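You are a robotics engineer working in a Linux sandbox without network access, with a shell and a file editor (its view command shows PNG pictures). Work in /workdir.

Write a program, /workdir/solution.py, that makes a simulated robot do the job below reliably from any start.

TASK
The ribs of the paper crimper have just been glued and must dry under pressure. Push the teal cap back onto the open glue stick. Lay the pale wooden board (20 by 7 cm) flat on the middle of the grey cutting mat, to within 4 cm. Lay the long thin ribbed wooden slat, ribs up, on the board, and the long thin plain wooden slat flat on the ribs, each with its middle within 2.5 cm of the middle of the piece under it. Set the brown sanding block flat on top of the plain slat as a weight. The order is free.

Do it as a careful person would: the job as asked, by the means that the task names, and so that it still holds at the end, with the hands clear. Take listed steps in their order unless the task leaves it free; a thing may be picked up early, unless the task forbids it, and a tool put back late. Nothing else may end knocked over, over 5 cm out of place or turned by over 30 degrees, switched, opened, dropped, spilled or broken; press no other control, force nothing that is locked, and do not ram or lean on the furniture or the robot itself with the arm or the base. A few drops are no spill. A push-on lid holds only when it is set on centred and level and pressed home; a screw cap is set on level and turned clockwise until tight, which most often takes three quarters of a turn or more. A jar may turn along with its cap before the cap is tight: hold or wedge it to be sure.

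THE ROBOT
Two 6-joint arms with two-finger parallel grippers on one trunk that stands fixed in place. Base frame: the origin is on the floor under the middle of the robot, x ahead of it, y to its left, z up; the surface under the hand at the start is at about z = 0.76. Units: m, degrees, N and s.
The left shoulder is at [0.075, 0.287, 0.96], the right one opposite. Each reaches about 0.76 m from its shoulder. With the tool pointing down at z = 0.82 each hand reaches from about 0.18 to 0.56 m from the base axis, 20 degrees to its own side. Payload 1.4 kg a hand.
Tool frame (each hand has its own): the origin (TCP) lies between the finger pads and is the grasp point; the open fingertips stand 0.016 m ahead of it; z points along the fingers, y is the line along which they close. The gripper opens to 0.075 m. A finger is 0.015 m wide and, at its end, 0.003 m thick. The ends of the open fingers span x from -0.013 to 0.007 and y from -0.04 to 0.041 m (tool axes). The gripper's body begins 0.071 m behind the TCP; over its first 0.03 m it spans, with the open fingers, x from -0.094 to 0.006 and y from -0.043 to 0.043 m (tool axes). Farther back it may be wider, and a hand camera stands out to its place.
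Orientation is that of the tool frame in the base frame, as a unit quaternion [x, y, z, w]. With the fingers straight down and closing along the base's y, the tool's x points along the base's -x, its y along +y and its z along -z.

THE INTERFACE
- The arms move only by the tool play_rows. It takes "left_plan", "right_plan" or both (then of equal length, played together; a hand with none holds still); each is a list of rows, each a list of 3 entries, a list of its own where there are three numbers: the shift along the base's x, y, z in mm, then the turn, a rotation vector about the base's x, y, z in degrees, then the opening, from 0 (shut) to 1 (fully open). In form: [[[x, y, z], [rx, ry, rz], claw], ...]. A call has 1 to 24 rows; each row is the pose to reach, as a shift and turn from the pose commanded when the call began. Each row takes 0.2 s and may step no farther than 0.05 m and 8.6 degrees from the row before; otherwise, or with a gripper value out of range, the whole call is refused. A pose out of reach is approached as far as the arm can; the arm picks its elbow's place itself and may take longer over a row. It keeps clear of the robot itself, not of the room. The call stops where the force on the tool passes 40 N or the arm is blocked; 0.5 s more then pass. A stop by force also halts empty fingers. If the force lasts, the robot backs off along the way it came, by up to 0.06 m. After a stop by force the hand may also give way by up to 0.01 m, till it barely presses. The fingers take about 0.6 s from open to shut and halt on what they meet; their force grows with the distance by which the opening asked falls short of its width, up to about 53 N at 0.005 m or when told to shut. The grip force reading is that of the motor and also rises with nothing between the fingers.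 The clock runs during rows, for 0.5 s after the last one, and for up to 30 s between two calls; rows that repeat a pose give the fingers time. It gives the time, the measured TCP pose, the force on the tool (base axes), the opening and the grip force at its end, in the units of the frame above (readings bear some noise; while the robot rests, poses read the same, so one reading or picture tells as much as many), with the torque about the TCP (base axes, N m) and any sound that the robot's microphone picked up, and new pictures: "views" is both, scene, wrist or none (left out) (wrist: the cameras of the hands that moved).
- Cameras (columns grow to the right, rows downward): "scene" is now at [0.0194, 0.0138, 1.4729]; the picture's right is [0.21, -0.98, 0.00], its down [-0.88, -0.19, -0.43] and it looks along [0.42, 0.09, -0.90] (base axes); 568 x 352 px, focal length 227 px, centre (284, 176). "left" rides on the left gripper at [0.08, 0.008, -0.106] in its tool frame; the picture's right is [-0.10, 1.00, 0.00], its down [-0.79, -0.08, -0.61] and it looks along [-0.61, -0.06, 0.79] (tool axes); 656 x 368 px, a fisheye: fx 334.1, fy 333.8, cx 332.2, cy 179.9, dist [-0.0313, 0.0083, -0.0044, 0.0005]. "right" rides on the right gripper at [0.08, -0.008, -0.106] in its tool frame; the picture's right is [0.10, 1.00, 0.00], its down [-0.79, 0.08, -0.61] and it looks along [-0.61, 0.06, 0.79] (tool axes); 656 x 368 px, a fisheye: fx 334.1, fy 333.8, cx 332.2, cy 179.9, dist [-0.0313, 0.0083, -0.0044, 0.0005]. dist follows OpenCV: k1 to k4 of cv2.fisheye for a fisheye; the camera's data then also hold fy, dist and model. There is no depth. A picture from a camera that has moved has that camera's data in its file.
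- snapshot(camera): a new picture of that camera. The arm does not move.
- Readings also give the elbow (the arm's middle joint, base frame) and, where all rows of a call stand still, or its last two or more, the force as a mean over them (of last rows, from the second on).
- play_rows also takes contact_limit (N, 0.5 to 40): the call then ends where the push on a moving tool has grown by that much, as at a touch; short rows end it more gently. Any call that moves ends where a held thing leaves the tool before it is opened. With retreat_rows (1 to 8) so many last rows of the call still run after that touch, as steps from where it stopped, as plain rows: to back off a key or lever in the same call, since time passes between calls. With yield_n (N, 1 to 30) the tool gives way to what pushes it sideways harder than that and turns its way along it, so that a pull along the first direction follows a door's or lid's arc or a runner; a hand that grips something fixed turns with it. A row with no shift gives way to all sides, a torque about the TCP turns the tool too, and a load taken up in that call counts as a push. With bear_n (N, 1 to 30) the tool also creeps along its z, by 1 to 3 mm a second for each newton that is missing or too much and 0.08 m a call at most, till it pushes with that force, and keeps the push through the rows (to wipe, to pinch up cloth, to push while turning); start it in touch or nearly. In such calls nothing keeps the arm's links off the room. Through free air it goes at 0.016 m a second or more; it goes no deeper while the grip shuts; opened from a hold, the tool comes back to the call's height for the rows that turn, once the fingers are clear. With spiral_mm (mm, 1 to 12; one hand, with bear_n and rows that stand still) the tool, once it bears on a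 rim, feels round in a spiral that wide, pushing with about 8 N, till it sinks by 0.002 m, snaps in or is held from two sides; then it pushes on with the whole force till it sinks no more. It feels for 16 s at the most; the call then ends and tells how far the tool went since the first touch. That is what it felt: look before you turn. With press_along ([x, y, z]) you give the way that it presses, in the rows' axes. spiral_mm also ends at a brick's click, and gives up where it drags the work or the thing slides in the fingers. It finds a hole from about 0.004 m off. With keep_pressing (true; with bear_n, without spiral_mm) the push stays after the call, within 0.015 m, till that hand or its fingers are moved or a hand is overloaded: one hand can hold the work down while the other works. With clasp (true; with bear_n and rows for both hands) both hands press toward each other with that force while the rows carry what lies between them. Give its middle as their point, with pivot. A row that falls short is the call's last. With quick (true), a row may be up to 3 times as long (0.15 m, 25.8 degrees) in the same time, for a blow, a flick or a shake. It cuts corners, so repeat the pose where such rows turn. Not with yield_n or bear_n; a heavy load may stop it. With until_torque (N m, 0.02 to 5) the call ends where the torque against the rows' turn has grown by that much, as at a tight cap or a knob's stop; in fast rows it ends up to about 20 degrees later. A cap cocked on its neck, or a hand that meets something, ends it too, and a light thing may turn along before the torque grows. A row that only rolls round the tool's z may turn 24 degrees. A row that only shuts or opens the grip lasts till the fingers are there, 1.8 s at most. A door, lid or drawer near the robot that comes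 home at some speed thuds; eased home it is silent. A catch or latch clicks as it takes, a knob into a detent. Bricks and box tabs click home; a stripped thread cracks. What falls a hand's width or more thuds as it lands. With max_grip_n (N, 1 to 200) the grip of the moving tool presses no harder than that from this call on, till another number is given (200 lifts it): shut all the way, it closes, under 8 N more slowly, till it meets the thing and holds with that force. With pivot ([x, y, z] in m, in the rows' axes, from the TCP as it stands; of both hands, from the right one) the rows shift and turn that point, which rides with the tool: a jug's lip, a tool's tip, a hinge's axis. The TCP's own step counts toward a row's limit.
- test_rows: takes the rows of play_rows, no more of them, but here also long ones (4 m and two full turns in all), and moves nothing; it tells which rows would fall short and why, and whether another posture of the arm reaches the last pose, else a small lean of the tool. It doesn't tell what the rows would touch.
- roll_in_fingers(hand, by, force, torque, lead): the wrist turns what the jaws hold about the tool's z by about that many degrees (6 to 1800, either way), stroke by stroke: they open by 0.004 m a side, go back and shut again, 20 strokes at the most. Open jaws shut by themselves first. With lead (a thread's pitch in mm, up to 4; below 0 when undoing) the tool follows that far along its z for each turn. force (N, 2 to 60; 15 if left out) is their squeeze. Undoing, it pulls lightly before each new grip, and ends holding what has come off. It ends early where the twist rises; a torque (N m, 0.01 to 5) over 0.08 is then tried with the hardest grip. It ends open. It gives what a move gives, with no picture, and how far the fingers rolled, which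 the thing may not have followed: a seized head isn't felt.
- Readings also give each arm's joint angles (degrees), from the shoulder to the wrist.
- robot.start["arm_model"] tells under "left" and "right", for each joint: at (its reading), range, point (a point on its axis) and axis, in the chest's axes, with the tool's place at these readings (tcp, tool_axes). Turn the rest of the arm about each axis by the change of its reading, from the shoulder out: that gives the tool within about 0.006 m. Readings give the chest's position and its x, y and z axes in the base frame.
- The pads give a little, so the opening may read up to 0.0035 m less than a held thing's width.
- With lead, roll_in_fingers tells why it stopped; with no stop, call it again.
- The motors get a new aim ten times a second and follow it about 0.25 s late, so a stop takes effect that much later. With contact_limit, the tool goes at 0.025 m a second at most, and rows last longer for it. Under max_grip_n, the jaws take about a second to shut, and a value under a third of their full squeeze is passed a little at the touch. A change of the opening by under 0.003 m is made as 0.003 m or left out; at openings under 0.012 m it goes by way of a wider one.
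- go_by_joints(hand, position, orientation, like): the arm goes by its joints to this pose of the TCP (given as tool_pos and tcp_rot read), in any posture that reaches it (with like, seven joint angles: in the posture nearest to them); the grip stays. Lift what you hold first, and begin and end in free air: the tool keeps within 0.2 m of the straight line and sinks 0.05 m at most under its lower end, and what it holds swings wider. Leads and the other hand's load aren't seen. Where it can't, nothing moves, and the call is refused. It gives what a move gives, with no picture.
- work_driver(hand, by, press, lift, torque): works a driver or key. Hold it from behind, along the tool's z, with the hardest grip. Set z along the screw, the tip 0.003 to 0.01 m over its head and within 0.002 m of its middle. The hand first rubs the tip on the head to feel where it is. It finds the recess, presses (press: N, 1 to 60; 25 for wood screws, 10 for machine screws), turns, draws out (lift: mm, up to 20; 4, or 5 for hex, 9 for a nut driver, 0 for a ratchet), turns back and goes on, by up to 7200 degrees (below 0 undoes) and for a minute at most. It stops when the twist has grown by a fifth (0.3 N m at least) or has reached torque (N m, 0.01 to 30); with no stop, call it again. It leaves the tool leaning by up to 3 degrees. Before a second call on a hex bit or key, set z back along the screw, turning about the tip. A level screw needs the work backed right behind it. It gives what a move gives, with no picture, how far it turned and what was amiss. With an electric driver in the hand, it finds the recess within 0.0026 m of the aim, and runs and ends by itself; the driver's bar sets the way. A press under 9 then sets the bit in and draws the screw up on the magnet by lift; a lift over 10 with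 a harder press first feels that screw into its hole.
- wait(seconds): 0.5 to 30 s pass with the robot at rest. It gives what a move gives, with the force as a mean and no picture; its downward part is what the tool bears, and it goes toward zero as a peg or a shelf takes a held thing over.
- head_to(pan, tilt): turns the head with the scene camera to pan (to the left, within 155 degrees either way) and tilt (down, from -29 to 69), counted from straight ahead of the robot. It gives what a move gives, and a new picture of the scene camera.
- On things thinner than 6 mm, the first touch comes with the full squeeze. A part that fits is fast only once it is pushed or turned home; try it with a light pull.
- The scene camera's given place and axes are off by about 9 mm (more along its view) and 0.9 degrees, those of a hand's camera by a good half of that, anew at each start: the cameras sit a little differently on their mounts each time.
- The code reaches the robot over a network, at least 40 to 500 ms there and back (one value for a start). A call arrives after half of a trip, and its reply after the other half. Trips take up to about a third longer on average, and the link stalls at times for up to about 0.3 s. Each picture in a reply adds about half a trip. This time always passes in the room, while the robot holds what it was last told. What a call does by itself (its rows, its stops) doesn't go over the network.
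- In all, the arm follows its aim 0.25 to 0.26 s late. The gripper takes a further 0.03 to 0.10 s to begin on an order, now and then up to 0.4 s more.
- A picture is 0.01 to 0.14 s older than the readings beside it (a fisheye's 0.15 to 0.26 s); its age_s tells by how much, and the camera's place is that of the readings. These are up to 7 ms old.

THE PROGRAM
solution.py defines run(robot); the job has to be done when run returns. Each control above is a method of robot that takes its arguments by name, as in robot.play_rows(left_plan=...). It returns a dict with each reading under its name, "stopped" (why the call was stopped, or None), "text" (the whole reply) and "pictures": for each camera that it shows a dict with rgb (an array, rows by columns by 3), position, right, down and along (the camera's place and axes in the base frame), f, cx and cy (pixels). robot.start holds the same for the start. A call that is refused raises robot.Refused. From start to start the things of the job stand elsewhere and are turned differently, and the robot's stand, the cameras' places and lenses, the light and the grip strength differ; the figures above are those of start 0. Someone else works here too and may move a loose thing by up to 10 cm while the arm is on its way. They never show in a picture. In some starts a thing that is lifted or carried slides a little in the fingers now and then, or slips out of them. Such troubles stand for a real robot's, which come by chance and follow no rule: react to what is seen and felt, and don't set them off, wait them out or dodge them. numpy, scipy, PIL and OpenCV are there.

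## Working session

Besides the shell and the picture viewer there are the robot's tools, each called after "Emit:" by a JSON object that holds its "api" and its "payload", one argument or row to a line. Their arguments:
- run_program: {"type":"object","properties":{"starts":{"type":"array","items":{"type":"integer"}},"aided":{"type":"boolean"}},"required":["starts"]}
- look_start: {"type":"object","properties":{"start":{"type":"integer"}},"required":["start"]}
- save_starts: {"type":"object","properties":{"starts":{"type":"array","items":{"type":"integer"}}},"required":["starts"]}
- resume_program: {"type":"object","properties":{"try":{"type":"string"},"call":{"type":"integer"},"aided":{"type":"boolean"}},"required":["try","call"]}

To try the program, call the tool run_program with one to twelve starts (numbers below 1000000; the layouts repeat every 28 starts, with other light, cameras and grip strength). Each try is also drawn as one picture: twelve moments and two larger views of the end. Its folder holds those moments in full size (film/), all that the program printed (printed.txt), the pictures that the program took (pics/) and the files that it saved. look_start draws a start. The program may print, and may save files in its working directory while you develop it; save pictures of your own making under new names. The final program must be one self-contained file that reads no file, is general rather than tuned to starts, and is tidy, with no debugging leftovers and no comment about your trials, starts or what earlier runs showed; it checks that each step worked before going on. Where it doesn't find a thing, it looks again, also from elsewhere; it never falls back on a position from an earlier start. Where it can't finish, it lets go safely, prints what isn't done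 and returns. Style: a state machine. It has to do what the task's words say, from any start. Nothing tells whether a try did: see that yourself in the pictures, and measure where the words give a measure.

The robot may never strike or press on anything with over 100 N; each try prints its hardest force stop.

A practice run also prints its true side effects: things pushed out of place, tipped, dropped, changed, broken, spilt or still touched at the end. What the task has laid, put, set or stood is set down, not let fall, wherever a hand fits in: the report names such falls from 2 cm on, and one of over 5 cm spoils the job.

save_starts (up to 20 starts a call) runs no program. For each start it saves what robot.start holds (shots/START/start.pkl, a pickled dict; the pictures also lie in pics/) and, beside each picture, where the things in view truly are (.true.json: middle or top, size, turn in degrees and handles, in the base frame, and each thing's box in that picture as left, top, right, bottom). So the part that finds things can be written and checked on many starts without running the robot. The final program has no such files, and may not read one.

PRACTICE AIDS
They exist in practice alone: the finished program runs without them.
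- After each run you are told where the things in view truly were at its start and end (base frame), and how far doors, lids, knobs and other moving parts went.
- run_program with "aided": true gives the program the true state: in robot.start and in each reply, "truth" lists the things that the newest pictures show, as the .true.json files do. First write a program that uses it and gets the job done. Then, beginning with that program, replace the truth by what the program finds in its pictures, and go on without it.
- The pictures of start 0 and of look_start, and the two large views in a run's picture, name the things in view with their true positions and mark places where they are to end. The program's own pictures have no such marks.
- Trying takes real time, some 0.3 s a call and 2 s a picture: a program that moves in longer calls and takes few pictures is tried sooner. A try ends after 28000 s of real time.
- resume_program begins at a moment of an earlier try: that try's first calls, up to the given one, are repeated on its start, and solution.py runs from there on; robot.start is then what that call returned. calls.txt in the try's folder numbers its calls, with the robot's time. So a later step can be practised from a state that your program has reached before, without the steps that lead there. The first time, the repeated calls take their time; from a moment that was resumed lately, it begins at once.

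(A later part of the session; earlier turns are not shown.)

```bash
cd /workdir && cat src/a_geometry.py src/b_camera.py src/c_0things.py
```

```text
import itertools
from contextlib import suppress
from dataclasses import dataclass, replace
from enum import Enum, auto
from functools import cached_property, partial

import cv2
import numpy as np
from scipy.ndimage import maximum_filter1d, uniform_filter1d
from scipy.spatial.transform import Rotation

X, Y, Z = np.eye(3)

# ---------------------------------------------------------------- geometry
# Metres and degrees. Rotations and poses may be stacked along leading axes.


def turn(axis, degrees):
    """Rotation matrix about a unit axis."""
    x, y, z = axis
    cross = np.array([[0, -z, y], [z, 0, -x], [-y, x, 0]])
    angle = np.radians(degrees)[..., None, None]
    return np.eye(3) + np.sin(angle) * cross + (1 - np.cos(angle)) * (cross @ cross)


def from_rotvec(degrees):
    return Rotation.from_rotvec(np.radians(degrees)).as_matrix()


def to_rotvec(matrix):
    return np.degrees(Rotation.from_matrix(matrix).as_rotvec())


def transpose(matrix):
    return np.swapaxes(matrix, -1, -2)


def rotate(matrix, vector):
    return (matrix @ np.asarray(vector)[..., None])[..., 0]


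def norm(vectors):
    return np.linalg.norm(vectors, axis=-1)


def unit(vectors):
    return vectors / (norm(vectors)[..., None] + 1e-12)


def heading(degrees):
    """Level unit vector."""
    return turn(Z, degrees)[..., 0]


def bearing(vector):
    return np.degrees(np.arctan2(vector[..., 1], vector[..., 0]))


def wrap(degrees, period=360):
    return (degrees + period / 2) % period - period / 2


def combinations(*values):
    """Every combination of the values, as rows."""
    return np.array(list(itertools.product(*values)), float)


def tool_axes(yaw, tilt, lean=0.0):
    """Fingers down, tipped by `tilt` toward the heading `yaw`, closing across that heading."""
    return turn(Z, yaw) @ turn(X, lean) @ turn(Y, -tilt) @ np.diag([-1.0, 1.0, -1.0])


def tool_angles(axes):
    """Yaw, tilt and lean of a tool."""
    yaw, lean, pitch = Rotation.from_matrix(axes @ np.diag([-1.0, 1.0, -1.0])).as_euler("ZXY", degrees=True)
    return np.array([yaw, -pitch, lean])


@dataclass(frozen=True, eq=False)
class Pose:
    p: np.ndarray
    R: np.ndarray

    def __matmul__(self, other):
        return Pose(self.p + rotate(self.R, other.p), self.R @ other.R)

    def __getitem__(self, index):
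        shape = np.broadcast_shapes(self.p.shape[:-1], self.R.shape[:-2])
        return Pose(np.broadcast_to(self.p, shape + (3,))[index], np.broadcast_to(self.R, shape + (3, 3))[index])

    def then(self, pose):
        """These stacked poses and one more."""
        return Pose(np.r_[self.p, [pose.p]], np.r_[self.R, [pose.R]])

    def inverse(self):
        return Pose(-rotate(transpose(self.R), self.p), transpose(self.R))

    def apply(self, points):
        return np.asarray(points) @ transpose(self.R) + (self.p if self.p.ndim == 1 else self.p[..., None, :])

    def shifted(self, shift):
        return Pose(self.p + shift, self.R)

    def turned(self, axis, degrees):
        """Turned about one of its own axes."""
        return Pose(self.p, self.R @ turn(axis, degrees))

    def nudged(self, step):
        """Moved by a shift and a rotation vector in the parent's axes."""
        return Pose(self.p + step[..., :3], from_rotvec(step[..., 3:6]) @ self.R)

    def minus(self, other):
        return np.concatenate([self.p - other.p, to_rotvec(self.R @ transpose(other.R))], -1)

    @property
    def yaw(self):
        return bearing(self.R[..., 0])


def level_pose(x, y, z, yaw):
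    return Pose(np.array([x, y, z], float), turn(Z, yaw))


def apart(a, b):
    """Level distance between two poses."""
    return norm((a.p - b.p)[..., :2])


def jacobian(function, x, steps):
    value = function(x)
    columns = [(function(x + e) - value) / h for e, h in zip(np.diag(steps), steps)]
    return value, np.stack(columns, -1)


POSE_STEPS = np.array([1e-5] * 3 + [1e-3] * 3)


# ---------------------------------------------------------------- pictures

class View:
    """One picture with its lens and its camera's pose."""

    def __init__(self, picture):
        axes = np.array([picture["right"], picture["down"], picture["along"]]).T
        self.pose = Pose(np.array(picture["position"], float), Rotation.from_matrix(axes).as_matrix())
        self.focal = np.array([picture["f"], picture.get("fy", picture["f"])], float)
        self.centre = np.array([picture["cx"], picture["cy"]], float) - 0.5
        self.fisheye = picture.get("dist")
        self.rgb = cv2.GaussianBlur(np.asarray(picture["rgb"], np.float32), (0, 0), 0.6)
        red, green, blue = cv2.split(self.rgb)
        self.light = (red + green + blue) / 3
        self.yellow = (red + green - 2 * blue) / (red + green + 20)
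        self.hidden = np.zeros(self.light.shape, np.float32)

    def balance(self, white):
        """Reckons the pixels' hues against the colour in which the mat's ground appears."""
        red, green, blue = cv2.split(self.rgb * (white.mean() / white).astype(np.float32) + 8)
        self.blue = np.log(blue / green)
        self.red = np.maximum(np.log(red / green) + 0.27 * self.blue, -0.4)
        self.contrasts = cv2.merge([self.light, 2.0 * (red - green), 1.5 * (blue - green)])
        self.likenesses = {}

    def likeness(self, hue):
        if hue not in self.likenesses:
            red, red_spread, blue, blue_spread = hue
            self.likenesses[hue] = np.clip(2 - np.hypot((self.red - red) / red_spread, (self.blue - blue) / blue_spread), 0, 1)
        return self.likenesses[hue]

    def _distort(self, angle):
        k, square = self.fisheye, angle * angle
        return 1 + square * (k[0] + square * (k[1] + square * (k[2] + square * k[3])))

    def project(self, points, pose=None):
        pose = pose or self.pose
        local = (np.asarray(points) - pose.p) @ pose.R
        if self.fisheye is None:
            return local[..., :2] / np.maximum(local[..., 2:], 1e-3) * self.focal + self.centre
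        radius = np.hypot(local[..., 0], local[..., 1]) + 1e-12
        angle = np.minimum(np.arctan2(radius, local[..., 2]), 1.6)
        return local[..., :2] * (angle * self._distort(angle) / radius)[..., None] * self.focal + self.centre

    def rays(self, pixels):
        flat = (np.asarray(pixels, float) - self.centre) / self.focal
        if self.fisheye is None:
            return unit(np.concatenate([flat, np.ones_like(flat[..., :1])], -1)) @ self.pose.R.T
        radius = np.linalg.norm(flat, axis=-1, keepdims=True) + 1e-12
        angle = radius
        for _ in range(5):
            angle = radius / self._distort(angle)
        return np.concatenate([flat * np.sin(angle) / radius, np.cos(angle)], -1) @ self.pose.R.T

    def grain(self, point):
        """Metres that a pixel spans at this point."""
        return norm(point - self.pose.p) / self.focal[0]

    def at_height(self, pixels, z):
        """Where the pixels' rays meet a level plane."""
        rays = self.rays(pixels)
        return self.pose.p + rays * ((z - self.pose.p[2]) / np.minimum(rays[..., 2:], -1e-3))

    def sample(self, image, pixels, outside=0.0):
        shape = pixels.shape[:-1]
        count = int(np.prod(shape))
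        grid = np.zeros((max(1, -(-count // 1024)) * 1024, 2), np.float32)
        grid[:count] = pixels.reshape(-1, 2)
        values = cv2.remap(image, grid.reshape(-1, 1024, 2), None, cv2.INTER_LINEAR,
                           borderMode=cv2.BORDER_CONSTANT, borderValue=(outside,) * 4)
        return values.reshape((-1,) + image.shape[2:])[:count].reshape(shape + image.shape[2:])

    def shows(self, pixels):
        return self.sample(self.hidden, pixels, outside=1.0) < 0.01

    def hide(self, outline, margin):
        """Marks the convex hull of these pixels as covered."""
        hull = cv2.convexHull(np.clip(outline, -3000, 3000).round().astype(np.int32))
        cv2.fillConvexPoly(self.hidden, hull, 1.0)
        cv2.polylines(self.hidden, [hull], True, 1.0, 2 * margin)


def plane_grid(frame, half_x, half_y, step):
    """Points of a frame's xy plane; columns run along its x, rows along its y."""
    xs, ys = (step * np.arange(-round(half / step), round(half / step) + 1) for half in (half_x, half_y))
    x, y = np.meshgrid(xs, ys)
    return frame.apply(np.stack([x, y, np.zeros_like(x)], -1))


def image_normals(view, points, tangents, outward, pose=None):
    """Pixels of points on an edge, its normals in the picture, and pixels per mm along them."""
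    pixels = view.project(points, pose)
    along = unit(view.project(points + 1e-3 * tangents, pose) - pixels)
    normals = np.stack([-along[:, 1], along[:, 0]], 1)
    scale = ((view.project(points + 1e-3 * outward, pose) - pixels) * normals).sum(1)
    return pixels, normals * np.where(scale < 0, -1, 1)[:, None], abs(scale)


class Profiles:
    """Short scan lines across expected edges."""

    STEP = 0.5
    SPAN = 4

    def __init__(self, view, pixels, normals, radius):
        self.view = view
        offsets = np.arange(-radius - self.SPAN * self.STEP, radius + (self.SPAN + 0.5) * self.STEP, self.STEP)
        self.offsets = offsets[self.SPAN:-self.SPAN]
        line = pixels[:, None] + offsets[:, None] * normals[:, None]
        sideways = np.stack([-normals[:, 1], normals[:, 0]], 1)[:, None]
        self.grid = np.stack([line + k * sideways for k in (-1.5, 0, 1.5)])
        shown = view.shows(line)
        self.shown = self.at(shown, -4) & self.at(shown, 0) & self.at(shown, 4)

    def read(self, image):
        return self.view.sample(image, self.grid).mean(0)

    def at(self, values, shift):
        return values[:, self.SPAN + shift:values.shape[1] - self.SPAN + shift]

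    def rise(self, values):
        return (self.at(values, 4) + self.at(values, 2) - self.at(values, -2) - self.at(values, -4)) / 2

    def dip(self, values):
        return np.minimum(self.at(values, 4), self.at(values, -4)) - self.at(values, 0)

    def peaks(self, response):
        """Whether each line has a peak, and how far along it that lies."""
        response = np.where(self.shown, response, 0)
        best = np.clip(response.argmax(1), 1, response.shape[1] - 2)
        before, top, after = (response[np.arange(len(best)), best + k] for k in (-1, 0, 1))
        found = (top > 1) & (top >= np.maximum(before, after)) & (np.minimum(before, after) > 0)
        fine = np.clip((before - after) / (2 * np.minimum(before - 2 * top + after, -1e-6)), -0.5, 0.5)
        return found, self.offsets[best] + self.STEP * fine


@dataclass
class Marks:
    """Points on the edges that a picture should show."""

    pixels: callable      # from the state that is fitted
    normals: np.ndarray
    respond: callable     # from Profiles; 1 is the least response that counts
    weights: np.ndarray   # marks of less than half weight need not be found


@dataclass
class Fit:
    x: np.ndarray
    information: np.ndarray
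    agreeing: int = 0
    expected: int = 0
    bonus: int = 0

    @property
    def share(self):
        return self.agreeing / max(self.expected, 1)

    @property
    def support(self):
        """Marks for it less marks against it."""
        return 2 * self.agreeing - self.expected


def best_step(scan, response, slope, prior, radius):
    """The step of the state that puts most marks on edges, by a random search that narrows."""
    gain = np.where(scan.shown, np.clip(response - 0.5, 0, 1.5), 0.4)
    random, steps, width = np.random.default_rng(0), np.zeros((1, len(prior))), radius / 2
    while width > 0.7:
        size = 1 + 2 * round(width * 0.4 / scan.STEP)
        soft = uniform_filter1d(maximum_filter1d(gain, size, axis=1), size, axis=1)
        spread = np.linalg.cholesky(np.linalg.inv(prior / 2 + slope.T @ slope / len(slope) / width ** 2))
        tried = steps[:, None] + random.normal(size=(len(steps), 2000 // len(steps), len(prior))) @ spread.T
        steps = np.r_[steps, tried.reshape(-1, len(prior))]
        columns = np.rint((steps @ slope.T - scan.offsets[0]) / scan.STEP).astype(int)
        scores = np.where((columns >= 0) & (columns < soft.shape[1]), soft[np.arange(len(slope)), columns % soft.shape[1]], 0.2)
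        scores = scores.sum(1) - len(slope) * 0.004 * ((steps @ prior) * steps).sum(1)
        steps, width = steps[np.argsort(-scores)[:16]], width / 1.7
    return steps[0]


def fit_edges(view, marks_at, covariance, steps, start=None, noise=1.5):
    """Finds the state, likely within `covariance` of zero, at which the marks lie on the picture's edges."""
    prior = np.linalg.inv(covariance)
    x = np.zeros(len(prior)) if start is None else start
    for radius in (None, 4, 3, 2):
        marks = marks_at(x, radius)
        if len(marks.weights) < 6:
            return Fit(x, np.zeros_like(prior))
        pixels, slope = jacobian(marks.pixels, x, steps)
        slope = (slope * marks.normals[..., None]).sum(1)
        if radius is None:
            reach = np.clip(3.5 * np.sqrt(((slope @ covariance) * slope).sum(1)).mean(), 5, 40).round()
            scan = Profiles(view, pixels, marks.normals, 1.3 * reach // 1)
            x = x + best_step(scan, marks.respond(scan), slope, prior, reach)
            continue
        scan = Profiles(view, pixels, marks.normals, radius)
        found, offsets = scan.peaks(marks.respond(scan))
        miss = -offsets
        for cut in np.maximum(radius * np.array([1.0, 0.7, 0.5]), 1.3):
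            weight = found * marks.weights * np.clip(1 - (miss / cut) ** 2, 0, 1) ** 2 / noise ** 2
            information = slope.T @ (slope * weight[:, None])
            step = -np.linalg.solve(information + prior, slope.T @ (weight * miss) + prior @ x)
            x, miss = x + step, miss + slope @ step
    counted, hit = (marks.weights >= 0.5) & scan.shown[:, len(scan.offsets) // 2], found & (abs(miss) < 1.5)
    return Fit(x, information, int((counted & hit).sum()), int(counted.sum()), int((hit & ~counted).sum()))


# ---------------------------------------------------------------- things

TABLE_TOP = 0.760
MAT_TOP = 0.762
MAT_HALF = np.array([0.161, 0.237])
# Hues: redness and its spread, blueness and its spread.
WOOD, RIBS, CORK = (0.01, 0.04, -0.33, 0.09), (0.06, 0.06, -0.41, 0.11), (0.22, 0.065, -0.32, 0.16)
TEAL, PURPLE = (-0.4, 0.16, 0.0, 0.25), (0.4, 0.16, 0.55, 0.19)


@dataclass(frozen=True, eq=False)
class Thing:
    """A box or an upright cylinder. Its pose is the middle of its underside, x along its length."""

    name: str
    length: float
    width: float
    height: float
    hue: tuple = None
    tips_at: float = 0.0
    opening: float = 0.0
    squeeze: float = 0.0
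    pose: Pose = None

    def at(self, pose):
        return replace(self, pose=pose)

    @property
    def round(self):
        return self.length == self.width

    @property
    def slat(self):
        return self.length > 10 * self.width

    @property
    def half(self):
        return np.array([self.length, self.width]) / 2

    @property
    def bottom(self):
        return self.pose.p[2]

    @property
    def top(self):
        return self.bottom + self.height

    @cached_property
    def cloud(self):
        """Points that fill the underside, in the thing's own frame."""
        if self.round:
            return heading(np.arange(0, 360, 30)) * self.width / 2
        return combinations(*(np.linspace(-half, half, 2 + int(half / 0.008)) for half in self.half), [0])

    @cached_property
    def corners(self):
        """Those of the underside, counterclockwise."""
        if self.round:
            return heading(np.arange(0, 360, 12)) * self.width / 2
        return np.array([(1, 1, 0), (-1, 1, 0), (-1, -1, 0), (1, -1, 0)]) * [*self.half, 0]

    def gap(self, points):
        """Level distance of points from the outline, below zero inside it."""
        local = abs((points - self.pose.p) @ self.pose.R[:, :2])
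        if self.round:
            return norm(local) - self.width / 2
        beyond = local - self.half
        return norm(np.maximum(beyond, 0)) + np.minimum(beyond.max(-1), 0)

    def gap_to(self, other):
        return min(self.gap(other.pose.apply(other.cloud)).min(), other.gap(self.pose.apply(self.cloud)).min())

    def hides(self, eye, points, margin=0.002):
        """Whether the thing stands between the eye and each of the points."""
        to_local = self.pose.inverse()
        start = to_local.apply(eye) - self.height / 2 * Z
        ray = to_local.apply(points) - self.height / 2 * Z - start + 1e-9
        half = np.array([*self.half, self.height / 2]) + [margin, margin, 0]
        near, far = (-np.sign(ray) * half - start) / ray, (np.sign(ray) * half - start) / ray
        return np.maximum(near.max(-1), 0) < np.minimum(far.min(-1), 0.998)


BOARD = Thing("board", 0.2, 0.06, 0.012, WOOD, tips_at=0.002, opening=0.075, squeeze=50)
RIBBED = Thing("ribbed slat", 0.292, 0.02, 0.005, RIBS, tips_at=0.0, opening=0.038, squeeze=50)
PLAIN = Thing("plain slat", 0.292, 0.02, 0.003, WOOD, tips_at=0.0, opening=0.038, squeeze=50)
BLOCK = Thing("sanding block", 0.11, 0.062, 0.03, CORK, tips_at=0.005, opening=0.075, squeeze=40)
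CAP = Thing("cap", 0.025, 0.025, 0.024, TEAL, tips_at=0.007, opening=0.045, squeeze=30)
STICK = Thing("glue stick", 0.025, 0.025, 0.094, TEAL, tips_at=0.06, opening=0.045, squeeze=20)
STACK = (BOARD, RIBBED, PLAIN, BLOCK)
THINGS = STACK + (STICK, CAP)
KINDS = {thing.name: thing for thing in THINGS}

# Heights on the glue stick: the cap's rim when it is home, the top of the neck, the top of the glue.
SEAT, NECK, TIP = 0.070, 0.081, 0.089
OPEN_STICK = replace(STICK, height=TIP, hue=PURPLE)
PLATFORM = Thing("the robot's own platform", 0.33, 0.9, 0.85, pose=level_pose(0, 0, 0, 0))


def covered(eye, points, things, margin):
    """Which of the points some thing hides from the eye."""
    return np.any([np.zeros(points.shape[:-1], bool)] + [thing.hides(eye, points, margin) for thing in things], 0)


def on_mat(mat, points, margin=0.0):
    return (abs((points - mat.p) @ mat.R[:, :2]) < MAT_HALF - margin).all(-1)


def resting(thing, mat, others):
    """The thing at the height of what lies under its middle."""
    on_the_mat = on_mat(mat, thing.pose.apply(thing.cloud)).mean() > 0.25
    tops = [other.top for other in others if other.height < 0.04 and other.gap(thing.pose.p) < 0
            and other.top < thing.bottom + 0.013 and THINGS.index(KINDS[other.name]) < THINGS.index(KINDS[thing.name])]
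    return thing.at(level_pose(*thing.pose.p[:2], max([MAT_TOP if on_the_mat else TABLE_TOP] + tops), thing.pose.yaw))
```

```bash
cd /workdir && cat src/c_mat.py src/d_arm.py src/f_motion.py
```

```text
# ---------------------------------------------------------------- the mat as a landmark

INCH = 0.0254
SQUARE_EDGE, MAT_EDGE, GRID_LINE = range(3)
HEAD_DOUBT = np.diag(np.array([0.01] * 3 + [1.0] * 3) ** 2)


def mat_marks():
    """Points, normals (toward the lighter or yellower side) and kinds of the mat's edges and lines."""
    marks = []
    frames = [((k * INCH, k * INCH), (-1) ** k, SQUARE_EDGE) for k in (1, 2, 3, 4)] + [(MAT_HALF, 1, MAT_EDGE)]
    for across, along, i in ((X, Y, 0), (Y, X, 1)):
        for (half, polarity, kind), side in itertools.product(frames, (1, -1)):
            for s in np.arange(0.004 - half[1 - i], half[1 - i] - 0.003, 0.005):
                marks.append((side * half[i] * across + s * along, side * polarity * across, kind))
        lines, cells = ((5, 8), (8, 5))[i]
        for line, cell in itertools.product(range(-lines, lines + 1), np.arange(-cells, cells) + 0.5):
            if max(abs(line), abs(cell)) > 4:
                marks += [(INCH * (line * across + (cell + s) * along), across, GRID_LINE) for s in (-0.2, 0.2)]
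    return tuple(np.array(column) for column in zip(*marks))


MARK_POINTS, MARK_NORMALS, MARK_KINDS = mat_marks()


def mat_evidence(view):
    """Per pixel: looks like the mat's ground, like its dark print, like the table."""
    shown = view.hidden < 0.5
    bright = cv2.dilate(view.light * shown, np.ones((41, 41), np.uint8))
    relative = view.light / (cv2.GaussianBlur(bright, (0, 0), 12) + 1)
    classes = [(view.yellow < 0.3) & (relative > 0.72),
               (view.yellow < 0.08) & (relative < 0.62) & (relative > 0.2),
               view.yellow > 0.42]
    return (np.stack(classes, -1) & shown[..., None]).astype(np.float32)


def search_mat(view, guess, reach, yaws, scales, step=0.004):
    """Coarse search round a guess; gives the pose at which the mat appears, and its apparent scale."""
    radius = np.hypot(*MAT_HALF) if max(abs(yaw) for yaw in yaws) > 15 else MAT_HALF + 0.025
    half = np.broadcast_to(radius, 2)
    ground = plane_grid(guess, *(half + reach), step)
    evidence = view.sample(mat_evidence(view), view.project(ground))
    best = (-np.inf,)
    for yaw, scale in itertools.product(yaws, scales):
        local = abs(plane_grid(level_pose(0, 0, 0, -yaw), *half, step)[..., :2]) / scale
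        ring = local.max(-1) // INCH
        dark, inside = (ring == 1) | (ring == 3), (local < MAT_HALF).all(-1)
        rim = (local < MAT_HALF + 0.025).all(-1) & ~inside
        template = np.stack([np.select([dark, ring < 4, inside, rim], [-2, 1, 0.3, -0.5]),
                             np.select([dark, inside], [2, -2]),
                             np.select([inside, rim], [-0.3, 0.5])], -1).astype(np.float32)
        _, score, _, (column, row) = cv2.minMaxLoc(cv2.matchTemplate(evidence, template, cv2.TM_CCORR))
        if score > best[0]:
            middle = ground[row + template.shape[0] // 2, column + template.shape[1] // 2]
            best = (score, Pose(middle, guess.R @ turn(Z, yaw)), scale)
    return best[1:]


def register(view, mat, covariance, things, search):
    """Fits the camera's pose to the mat; the fit's x is the step from view.pose."""
    points, outward = mat.apply(MARK_POINTS), MARK_NORMALS @ mat.R.T
    tangents = np.cross(outward, Z)
    uncovered = ~covered(view.pose.p, points, things, 0.005)
    start = None
    if search:
        apparent, scale = search_mat(view, mat, 0.08, (-6, -3, 0, 3, 6), (0.9, 0.95, 1, 1.05, 1.1))
        relative = apparent.inverse() @ view.pose
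        start = (mat @ Pose(relative.p / scale, relative.R)).minus(view.pose)

    def marks_at(x, radius):
        pixels, normals, scale = image_normals(view, points, tangents, outward, view.pose.nudged(x))
        spacing = scale * INCH * 1000
        resolved = np.where(MARK_KINDS == GRID_LINE, (spacing > 12) & (radius in (2, 3)), spacing > 4)
        usable = view.shows(pixels) & uncovered & resolved
        kinds = MARK_KINDS[usable, None]

        def respond(scan):
            light, yellow = scan.read(view.light), scan.read(view.yellow)
            level = np.percentile(light, 90, axis=1, keepdims=True) + 10
            grey = [scan.at(yellow, k) < 0.33 for k in (-4, 0, 4)]
            return np.select([kinds == SQUARE_EDGE, kinds == MAT_EDGE],
                             [scan.rise(light) / level / 0.15 * (grey[0] & grey[2]), scan.rise(yellow) / 0.1 * grey[0]],
                             scan.dip(light) / level / 0.015 * grey[1])

        return Marks(lambda y: view.project(points[usable], view.pose.nudged(y)), normals[usable], respond,
                     np.array([1.0, 0.5, 0.45])[kinds[:, 0]])

    return fit_edges(view, marks_at, covariance, POSE_STEPS, start)


def find_mat(view):
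    """The mat's pose, taking the camera to be where it is said to be."""
    ahead = level_pose(*view.at_height(view.centre, MAT_TOP), 0)
    mat = search_mat(view, ahead, 0.25, range(-90, 90, 5), (1,), step=0.005)[0]
    fitted = view.pose.nudged(register(view, mat, HEAD_DOUBT, [], search=True).x)
    middle, first, second = view.at_height(view.project(mat.apply([0 * X, -0.1 * X, 0.1 * X]), fitted), MAT_TOP)
    return level_pose(*middle, bearing(second - first))


def mat_white(view, mat, things):
    """The colour in which the mat's ground appears; None if too little of it shows."""
    points = mat.apply(MARK_POINTS[MARK_KINDS == GRID_LINE] + [0.008, 0.008, 0])
    pixels = view.project(points)
    colours = view.sample(view.rgb, pixels)
    bare = view.shows(pixels) & ~covered(view.pose.p, points, things, 0.01) & (view.sample(view.yellow, pixels) < 0.25)
    colours = colours[bare & (colours.max(1) < 250)]
    return np.median(colours, 0) if len(colours) > 25 else None


# ---------------------------------------------------------------- arms and hands

UPPER_ARM, FOREARM, WRIST, HAND, CRANK, SHOULDER = 0.264, np.array([0.245, 0.0, 0.06]), 0.074, 0.1663, 0.044, 0.02
MOVING_JOINTS = [0, 1, 3, 4, 5, 6]
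JOINT_LAG = np.array([0.2, 0.62, 0.5, 0.55, 0.35, 0.4])
JOINT_STIFFNESS = np.array([80, 80, 80, 12, 10, 10])
STRAIGHT_ELBOW, FOLDED_ELBOW = 19, 146
HAND_WEIGHT_AT = np.array([-0.04, 0, -0.1])
FULL_OPENING = 0.075
# Outline of a finger as its hand's camera sees it: x, distance outside the pad, z.
FINGER_OUTLINE = np.array([[8.3, 23.5, -57.5], [7.6, 6.1, -14.2], [7.1, 1.7, 12.9],
                           [5.0, 0, 15.7], [-6.4, 0, 16.1], [-36.1, 0, -23.0]]) / 1000
FINGER_ROOT = np.array([[9, 0, -70], [9, 30, -70], [-72, 0, -70], [-72, 30, -70]]) / 1000
FINGERTIP = np.array([0.0, 0.0, 0.014])


def on_finger(points, side, opening):
    return (points + [0, opening / 2, 0]) * [1, side, 1]


class Arm:
    """An arm's kinematics, with the errors of its readings learnt from pictures of the mat.

    The learnt state: joint offsets (6), give under weight (6), shift of the base (3), turn of
    the camera about the fingertips (3), and a small pose error (6) that only holds nearby.
    """

    SPREAD = np.r_[1.5, 2.5, 2.5, 3.5, 2, 3, 1e-3, 1, 1.5, 2, 2, 1e-3, [0.015] * 3, [0.25] * 3, [6e-4] * 3, [0.1] * 3]
    USUAL = np.r_[np.zeros(6), 0, 1.4, 1.5, 3.0, 5.0, 0, np.zeros(12)]
    NEARBY = slice(18, 24)

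    def __init__(self, name, start):
        model = start["arm_model"][name]
        self.name, self.side = name, 1 if name == "left" else -1
        self.base = np.array(start["chest position"]) + [*model["point"][0][:2], model["point"][1][2]]
        self.limits = np.array(model["range"])[MOVING_JOINTS]
        self.limits[2, 1] = FOLDED_ELBOW
        self.state, self.covariance = self.USUAL.copy(), np.diag(self.SPREAD ** 2)
        self.joints = None
        self.read(start)
        self.aim, self.claw = self.joints, 1.0
        self.mount = self.forward(self.joints).inverse() @ View(start["pictures"][name]).pose
        self.mount_information = np.diag(1 / np.array([0.004] * 3 + [0.35] * 3) ** 2)
        self.mount_information[:3, :3] -= 0.88 / 0.004 ** 2 * np.outer(self.mount.R[:, 2], self.mount.R[:, 2])
        self.finger_fits = 0
        self.calibrated = False

    def read(self, reply):
        rotation = Rotation.from_quat(reply[f"{self.name}_tcp_rot"]).as_matrix()
        joints = self.inverse(Pose(np.array(reply[f"{self.name}_tool_pos"]), rotation))
        told = np.array(reply[f"{self.name}_joint angles"])[MOVING_JOINTS]
        if abs(joints - told).max() > 1:
            joints = told
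        if self.joints is not None:
            self._forget(np.exp(-np.linalg.norm(joints - self.joints) / 25))
        self.joints = joints
        self.opening = reply[f"{self.name}_opening"]
        self.force = np.array(reply[f"{self.name}_wrist_force"])

    def _forget(self, kept):
        factor = np.ones(len(self.state))
        factor[self.NEARBY] = kept
        self.state = self.state * factor
        self.covariance = self.covariance * np.outer(factor, factor) + np.diag((1 - factor ** 2) * self.SPREAD ** 2)

    def chain(self, joints):
        """The tool's pose, and a point on each joint's axis with that axis."""
        side = self.side
        links = [(np.zeros(3), -side * Z, 0), (SHOULDER * X, Y, 0), (UPPER_ARM * Z, Y, 90),
                 (FOREARM, Y, 0), (WRIST * X, side * Z, 90), (np.zeros(3), -side * X, 0)]
        p, R, points, axes = self.base, np.eye(3), [], []
        for k, (link, axis, zero) in enumerate(links):
            p, R = p + R @ link, R @ turn(axis, joints[..., k] - zero)
            points.append(p + np.zeros(R.shape[:-1]))
            axes.append(R @ axis)
        return Pose(p + R @ [HAND, 0, -CRANK], R @ turn(Y, 90)), np.stack(points, -2), np.stack(axes, -2)

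    def forward(self, joints):
        return self.chain(joints)[0]

    def inverse(self, pose):
        """Joint angles for a pose; beyond its reach the elbow is straight."""
        wrist = pose.p - pose.R @ [CRANK, 0, HAND] - self.base
        swing = bearing(wrist)
        R = turn(Z, -swing) @ pose.R
        pitch = 90 - np.degrees(np.arctan2(R[..., 0, 2], -R[..., 2, 2]))
        yaw = np.degrees(np.arcsin(np.clip(R[..., 1, 2], -1, 1)))
        R = turn(Z, -yaw) @ turn(Y, -pitch) @ R
        roll = np.degrees(np.arctan2(R[..., 1, 0], -R[..., 2, 0]))
        out = norm(wrist[..., :2]) - SHOULDER - WRIST * np.cos(np.radians(pitch))
        up = wrist[..., 2] + WRIST * np.sin(np.radians(pitch))
        forearm = norm(FOREARM)
        bend = np.arccos(np.clip((out ** 2 + up ** 2 - UPPER_ARM ** 2 - forearm ** 2) / (2 * UPPER_ARM * forearm), -1, 1))
        shoulder = np.degrees(np.arctan2(out, up) - np.arctan2(forearm * np.sin(bend), UPPER_ARM + forearm * np.cos(bend)))
        elbow = np.degrees(bend + np.arctan2(FOREARM[2], FOREARM[0]))
        return np.stack([-self.side * swing, shoulder, elbow, pitch + 90 - shoulder - elbow,
                         90 + self.side * yaw, -self.side * roll], -1)

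    def _joint_errors(self, joints, state):
        tool, points, axes = self.chain(joints)
        lever = (tool.p + tool.R @ HAND_WEIGHT_AT)[..., None, :] - points
        return state[:6] + state[6:12] * np.cross(lever, axes)[..., 2]

    def true_pose(self, joints, state=None):
        state = self.state if state is None else state
        tool = self.forward(joints + self._joint_errors(joints, state))
        return tool.shifted(state[12:15]).nudged(state[self.NEARBY])

    @property
    def pose(self):
        return self.true_pose(self.joints)

    def joints_for(self, pose):
        """Joint readings that put the tool truly at this pose, and the degrees left to their limits."""
        true = self.inverse(pose.nudged(-self.state[self.NEARBY]).shifted(-self.state[12:15]))
        joints = true - self._joint_errors(true - self.state[:6], self.state)
        spare = np.minimum(joints - self.limits[:, 0], self.limits[:, 1] - joints).min(-1)
        return joints, np.minimum(spare, (np.minimum(true, joints)[..., 2] - STRAIGHT_ELBOW) / 2)

    def platform(self):
        """The robot's platform where this arm's own guard, which goes by the readings, takes it to be."""
        near = Pose(np.array([0.24, 0.05 * self.side, 0.85]), tool_axes(-45 * self.side, 10))
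        return PLATFORM.at(PLATFORM.pose.shifted(self.true_pose(self.inverse(near)).p - near.p))

    def camera_in_tool(self, state=None):
        twist = from_rotvec((self.state if state is None else state)[15:18])
        return Pose(FINGERTIP - twist @ FINGERTIP, twist) @ self.mount

    def camera_pose(self, state=None):
        return self.true_pose(self.joints, state) @ self.camera_in_tool(state)

    def fit_fingers(self, view):
        """Finds where the camera sits on the hand from the outline of the empty fingers."""
        points, tangents, outward = [], [], []
        for side in (1, -1):
            corners = on_finger(FINGER_OUTLINE, side, self.opening)
            for a, b, count in zip(corners, corners[1:], (10, 12, 3, 6, 14)):
                points += [a + (b - a) * (k + 0.5) / count for k in range(count)]
                tangents += [unit(b - a)] * count
                outward += [side * unit(np.cross(a - self.mount.p, b - a))] * count
        points, tangents, outward = np.array(points), np.array(tangents), np.array(outward)

        def respond(scan):
            light = scan.read(view.light)
            return scan.rise(light) / 40 * (scan.at(light, -4) < 85)

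        def marks_at(x, radius):
            normals = image_normals(view, points, tangents, outward, self.mount.nudged(x))[1]
            return Marks(lambda y: view.project(points, self.mount.nudged(y)), normals, respond, np.ones(len(points)))

        starts = [np.r_[depth * self.mount.R[:, 2], 0, 0, 0] for depth in ((0,) if self.finger_fits else (-0.02, -0.005, 0.01, 0.025))]
        fits = [fit_edges(view, marks_at, np.linalg.inv(self.mount_information), POSE_STEPS, start, noise=1.0) for start in starts]
        fit = max(fits, key=lambda fit: fit.support)
        if fit.share > 0.5:
            self.mount = self.mount.nudged(fit.x)
            self.mount_information = self.mount_information + fit.information
            self.finger_fits += 1
        return fit

    def hide_hand(self, view):
        camera = self.camera_in_tool()
        for side in (1, -1):
            for part in (FINGER_OUTLINE[1:], np.r_[FINGER_OUTLINE[[0, 1, 5]], FINGER_ROOT]):
                view.hide(view.project(on_finger(part, side, self.opening), camera), 2)
        body = [(x, y, z) for x in (-0.094, 0.006) for y in (-0.06, 0.06) for z in (-0.06, -0.1)]
        view.hide(view.project(body, camera), 2)

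    def learn(self, view, mat, things):
        """Sets the view's pose from the readings and the mat, and improves the arm's model by it."""
        view.pose = expected = self.camera_pose()
        slope = jacobian(lambda state: self.camera_pose(state).minus(expected), self.state, self.SPREAD * 1e-2)[1]
        for doubt in (0.0, 0.1) if self.calibrated else (0.0,):
            believed = self.covariance + doubt * np.diag(self.SPREAD ** 2)
            covariance = slope @ believed @ slope.T + np.diag(np.array([2e-4] * 3 + [0.04] * 3) ** 2)
            fit = register(view, mat, 2 * covariance, things, search=not self.calibrated)
            if fit.agreeing >= (25 if self.calibrated and not doubt else 80) and fit.share > 0.75:
                precision = np.linalg.inv(covariance)
                gain = believed @ slope.T @ precision
                self.state = self.state + gain @ fit.x
                self.covariance = believed - gain @ (covariance - np.linalg.inv(precision + fit.information / 2)) @ gain.T
                view.pose = expected.nudged(fit.x)
                self.calibrated = True
                break
        return fit


# ---------------------------------------------------------------- moving

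FAST, CAREFUL, SLOW = 0.022, 0.012, 0.003
PARKED = {"left": Pose(np.array([0.22, 0.44, 1.0]), tool_axes(30, 10)),
          "right": Pose(np.array([0.25, -0.34, 1.02]), tool_axes(-5, 10))}


class Driver:
    """Moves the arms, keeping track of what each was last told."""

    def __init__(self, robot, arms):
        self.robot, self.arms = robot, arms
        self.heard = ""

    def read(self, reply):
        for arm in self.arms:
            arm.read(reply)
        self.heard += str(reply.get("heard") or "")

    def play(self, arm, aims, **options):
        steps = arm.forward(np.array(aims)).minus(arm.forward(arm.aim))
        rows = [[(1000 * step[:3]).tolist(), step[3:].tolist(), float(arm.claw)] for step in steps]
        reply = self.robot.play_rows(**{f"{arm.name}_plan": rows}, views="none", **options)
        self.read(reply)
        arm.aim = aims[-1]
        if reply["stopped"] or "out of reach" in reply["text"]:
            arm.aim = arm.joints
            raise Trouble(f"the {arm.name} arm was stopped: {reply['stopped'] or 'out of reach'}")

    def settle(self):
        """Waits till the arms are at rest, since pictures are older than the readings."""
        for _ in range(4):
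            before = [arm.joints for arm in self.arms]
            self.read(self.robot.wait(seconds=0.5))
            if all(abs(arm.joints - joints).max() < 0.3 for arm, joints in zip(self.arms, before)):
                break

    def follow(self, arm, poses, pace):
        """Goes through stacked tool poses at `pace` m a row, easing in and out and leading the joints' friction."""
        path = np.vstack([arm.joints, arm.joints_for(poses)[0]])
        tools = arm.forward(path)
        steps = tools[1:].minus(tools[:-1])
        turns = np.maximum(norm(steps[:, 3:]), 0.7 * abs(np.diff(path, axis=0)).max(1))
        marks = np.r_[0, np.cumsum(np.maximum(norm(steps[:, :3]) / pace, turns / min(3.8, 800 * pace)))]
        calls = int(marks[-1] // 22) + 1
        u = np.linspace(0, 1, max(3, int(marks[-1] / calls) + 2))[1:]
        for call in range(calls):
            times = marks[-1] * (call + u - 0.6 * np.sin(2 * np.pi * u) / (2 * np.pi)) / calls
            aims, lead, before = [], arm.aim - arm.joints, arm.joints
            for joints in np.stack([np.interp(times, marks, column) for column in path.T], 1):
                lead, before = np.clip(lead + 5 * (joints - before), -JOINT_LAG, JOINT_LAG), joints
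                aims.append(joints + lead)
            self.play(arm, aims + aims[-1:])

    def line(self, arm, goal, pace):
        start = arm.pose
        self.follow(arm, start.nudged(np.linspace(0, 1, 13)[1:, None] * goal.minus(start)), pace)

    def reach(self, arm, goal, pace):
        """Goes along a line, and makes up for what the joints' friction leaves undone."""
        self.line(arm, goal, pace)
        for _ in range(3):
            if norm(arm.pose.p - goal.p) > 0.0018:
                aim = arm.aim + 0.8 * (arm.joints_for(goal)[0] - arm.joints)
                self.play(arm, [(arm.aim + aim) / 2, aim, aim])

    def steer(self, arm, aim, pose):
        """Takes a new aim, corrected so as to keep the tool straight over the pose."""
        drift = arm.joints - arm.joints_for(pose.shifted((arm.pose.p[2] - pose.p[2]) * Z))[0]
        aim = aim - 0.6 * drift
        self.play(arm, [(arm.aim + aim) / 2, aim, aim])

    def lower(self, arm, pose, more):
        """Lowers the aim by some metres more, wherever the tool gets to."""
        self.steer(arm, arm.inverse(arm.forward(arm.aim).shifted(-more * Z)), pose)

    def press(self, arm, pose, more):
        """Presses straight down by some newtons more."""
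        tool, points, axes = arm.chain(arm.joints)
        self.steer(arm, arm.aim + np.degrees(np.cross(axes, tool.p - points) @ (-more * Z) / JOINT_STIFFNESS), pose)

    def relax(self, arm):
        """Takes back a push."""
        aim = arm.joints + np.clip(arm.aim - arm.joints, -JOINT_LAG, JOINT_LAG)
        self.play(arm, [arm.aim + (aim - arm.aim) * u for u in (0.3, 0.6, 1, 1)])

    def touch_down(self, arm, goal, deepest):
        """Lowers the hand to the goal and on, till it is held up; gives how far over the goal that is."""
        self.line(arm, goal.shifted(-0.003 * Z), SLOW)
        for depth in np.arange(0.003, deepest, 0.002):
            over = arm.pose.p[2] - goal.p[2]
            if over + depth > 0.002 and (over < 0.0015 or depth > 0.008):
                return over
            self.lower(arm, goal, 0.002)
        raise Trouble("the hand finds nothing to rest on")

    def grip(self, arm, opening, squeeze=None):
        arm.claw = min(opening / FULL_OPENING, 1.0)
        self.play(arm, [arm.aim] * 3, **({"max_grip_n": squeeze} if squeeze else {}))
```

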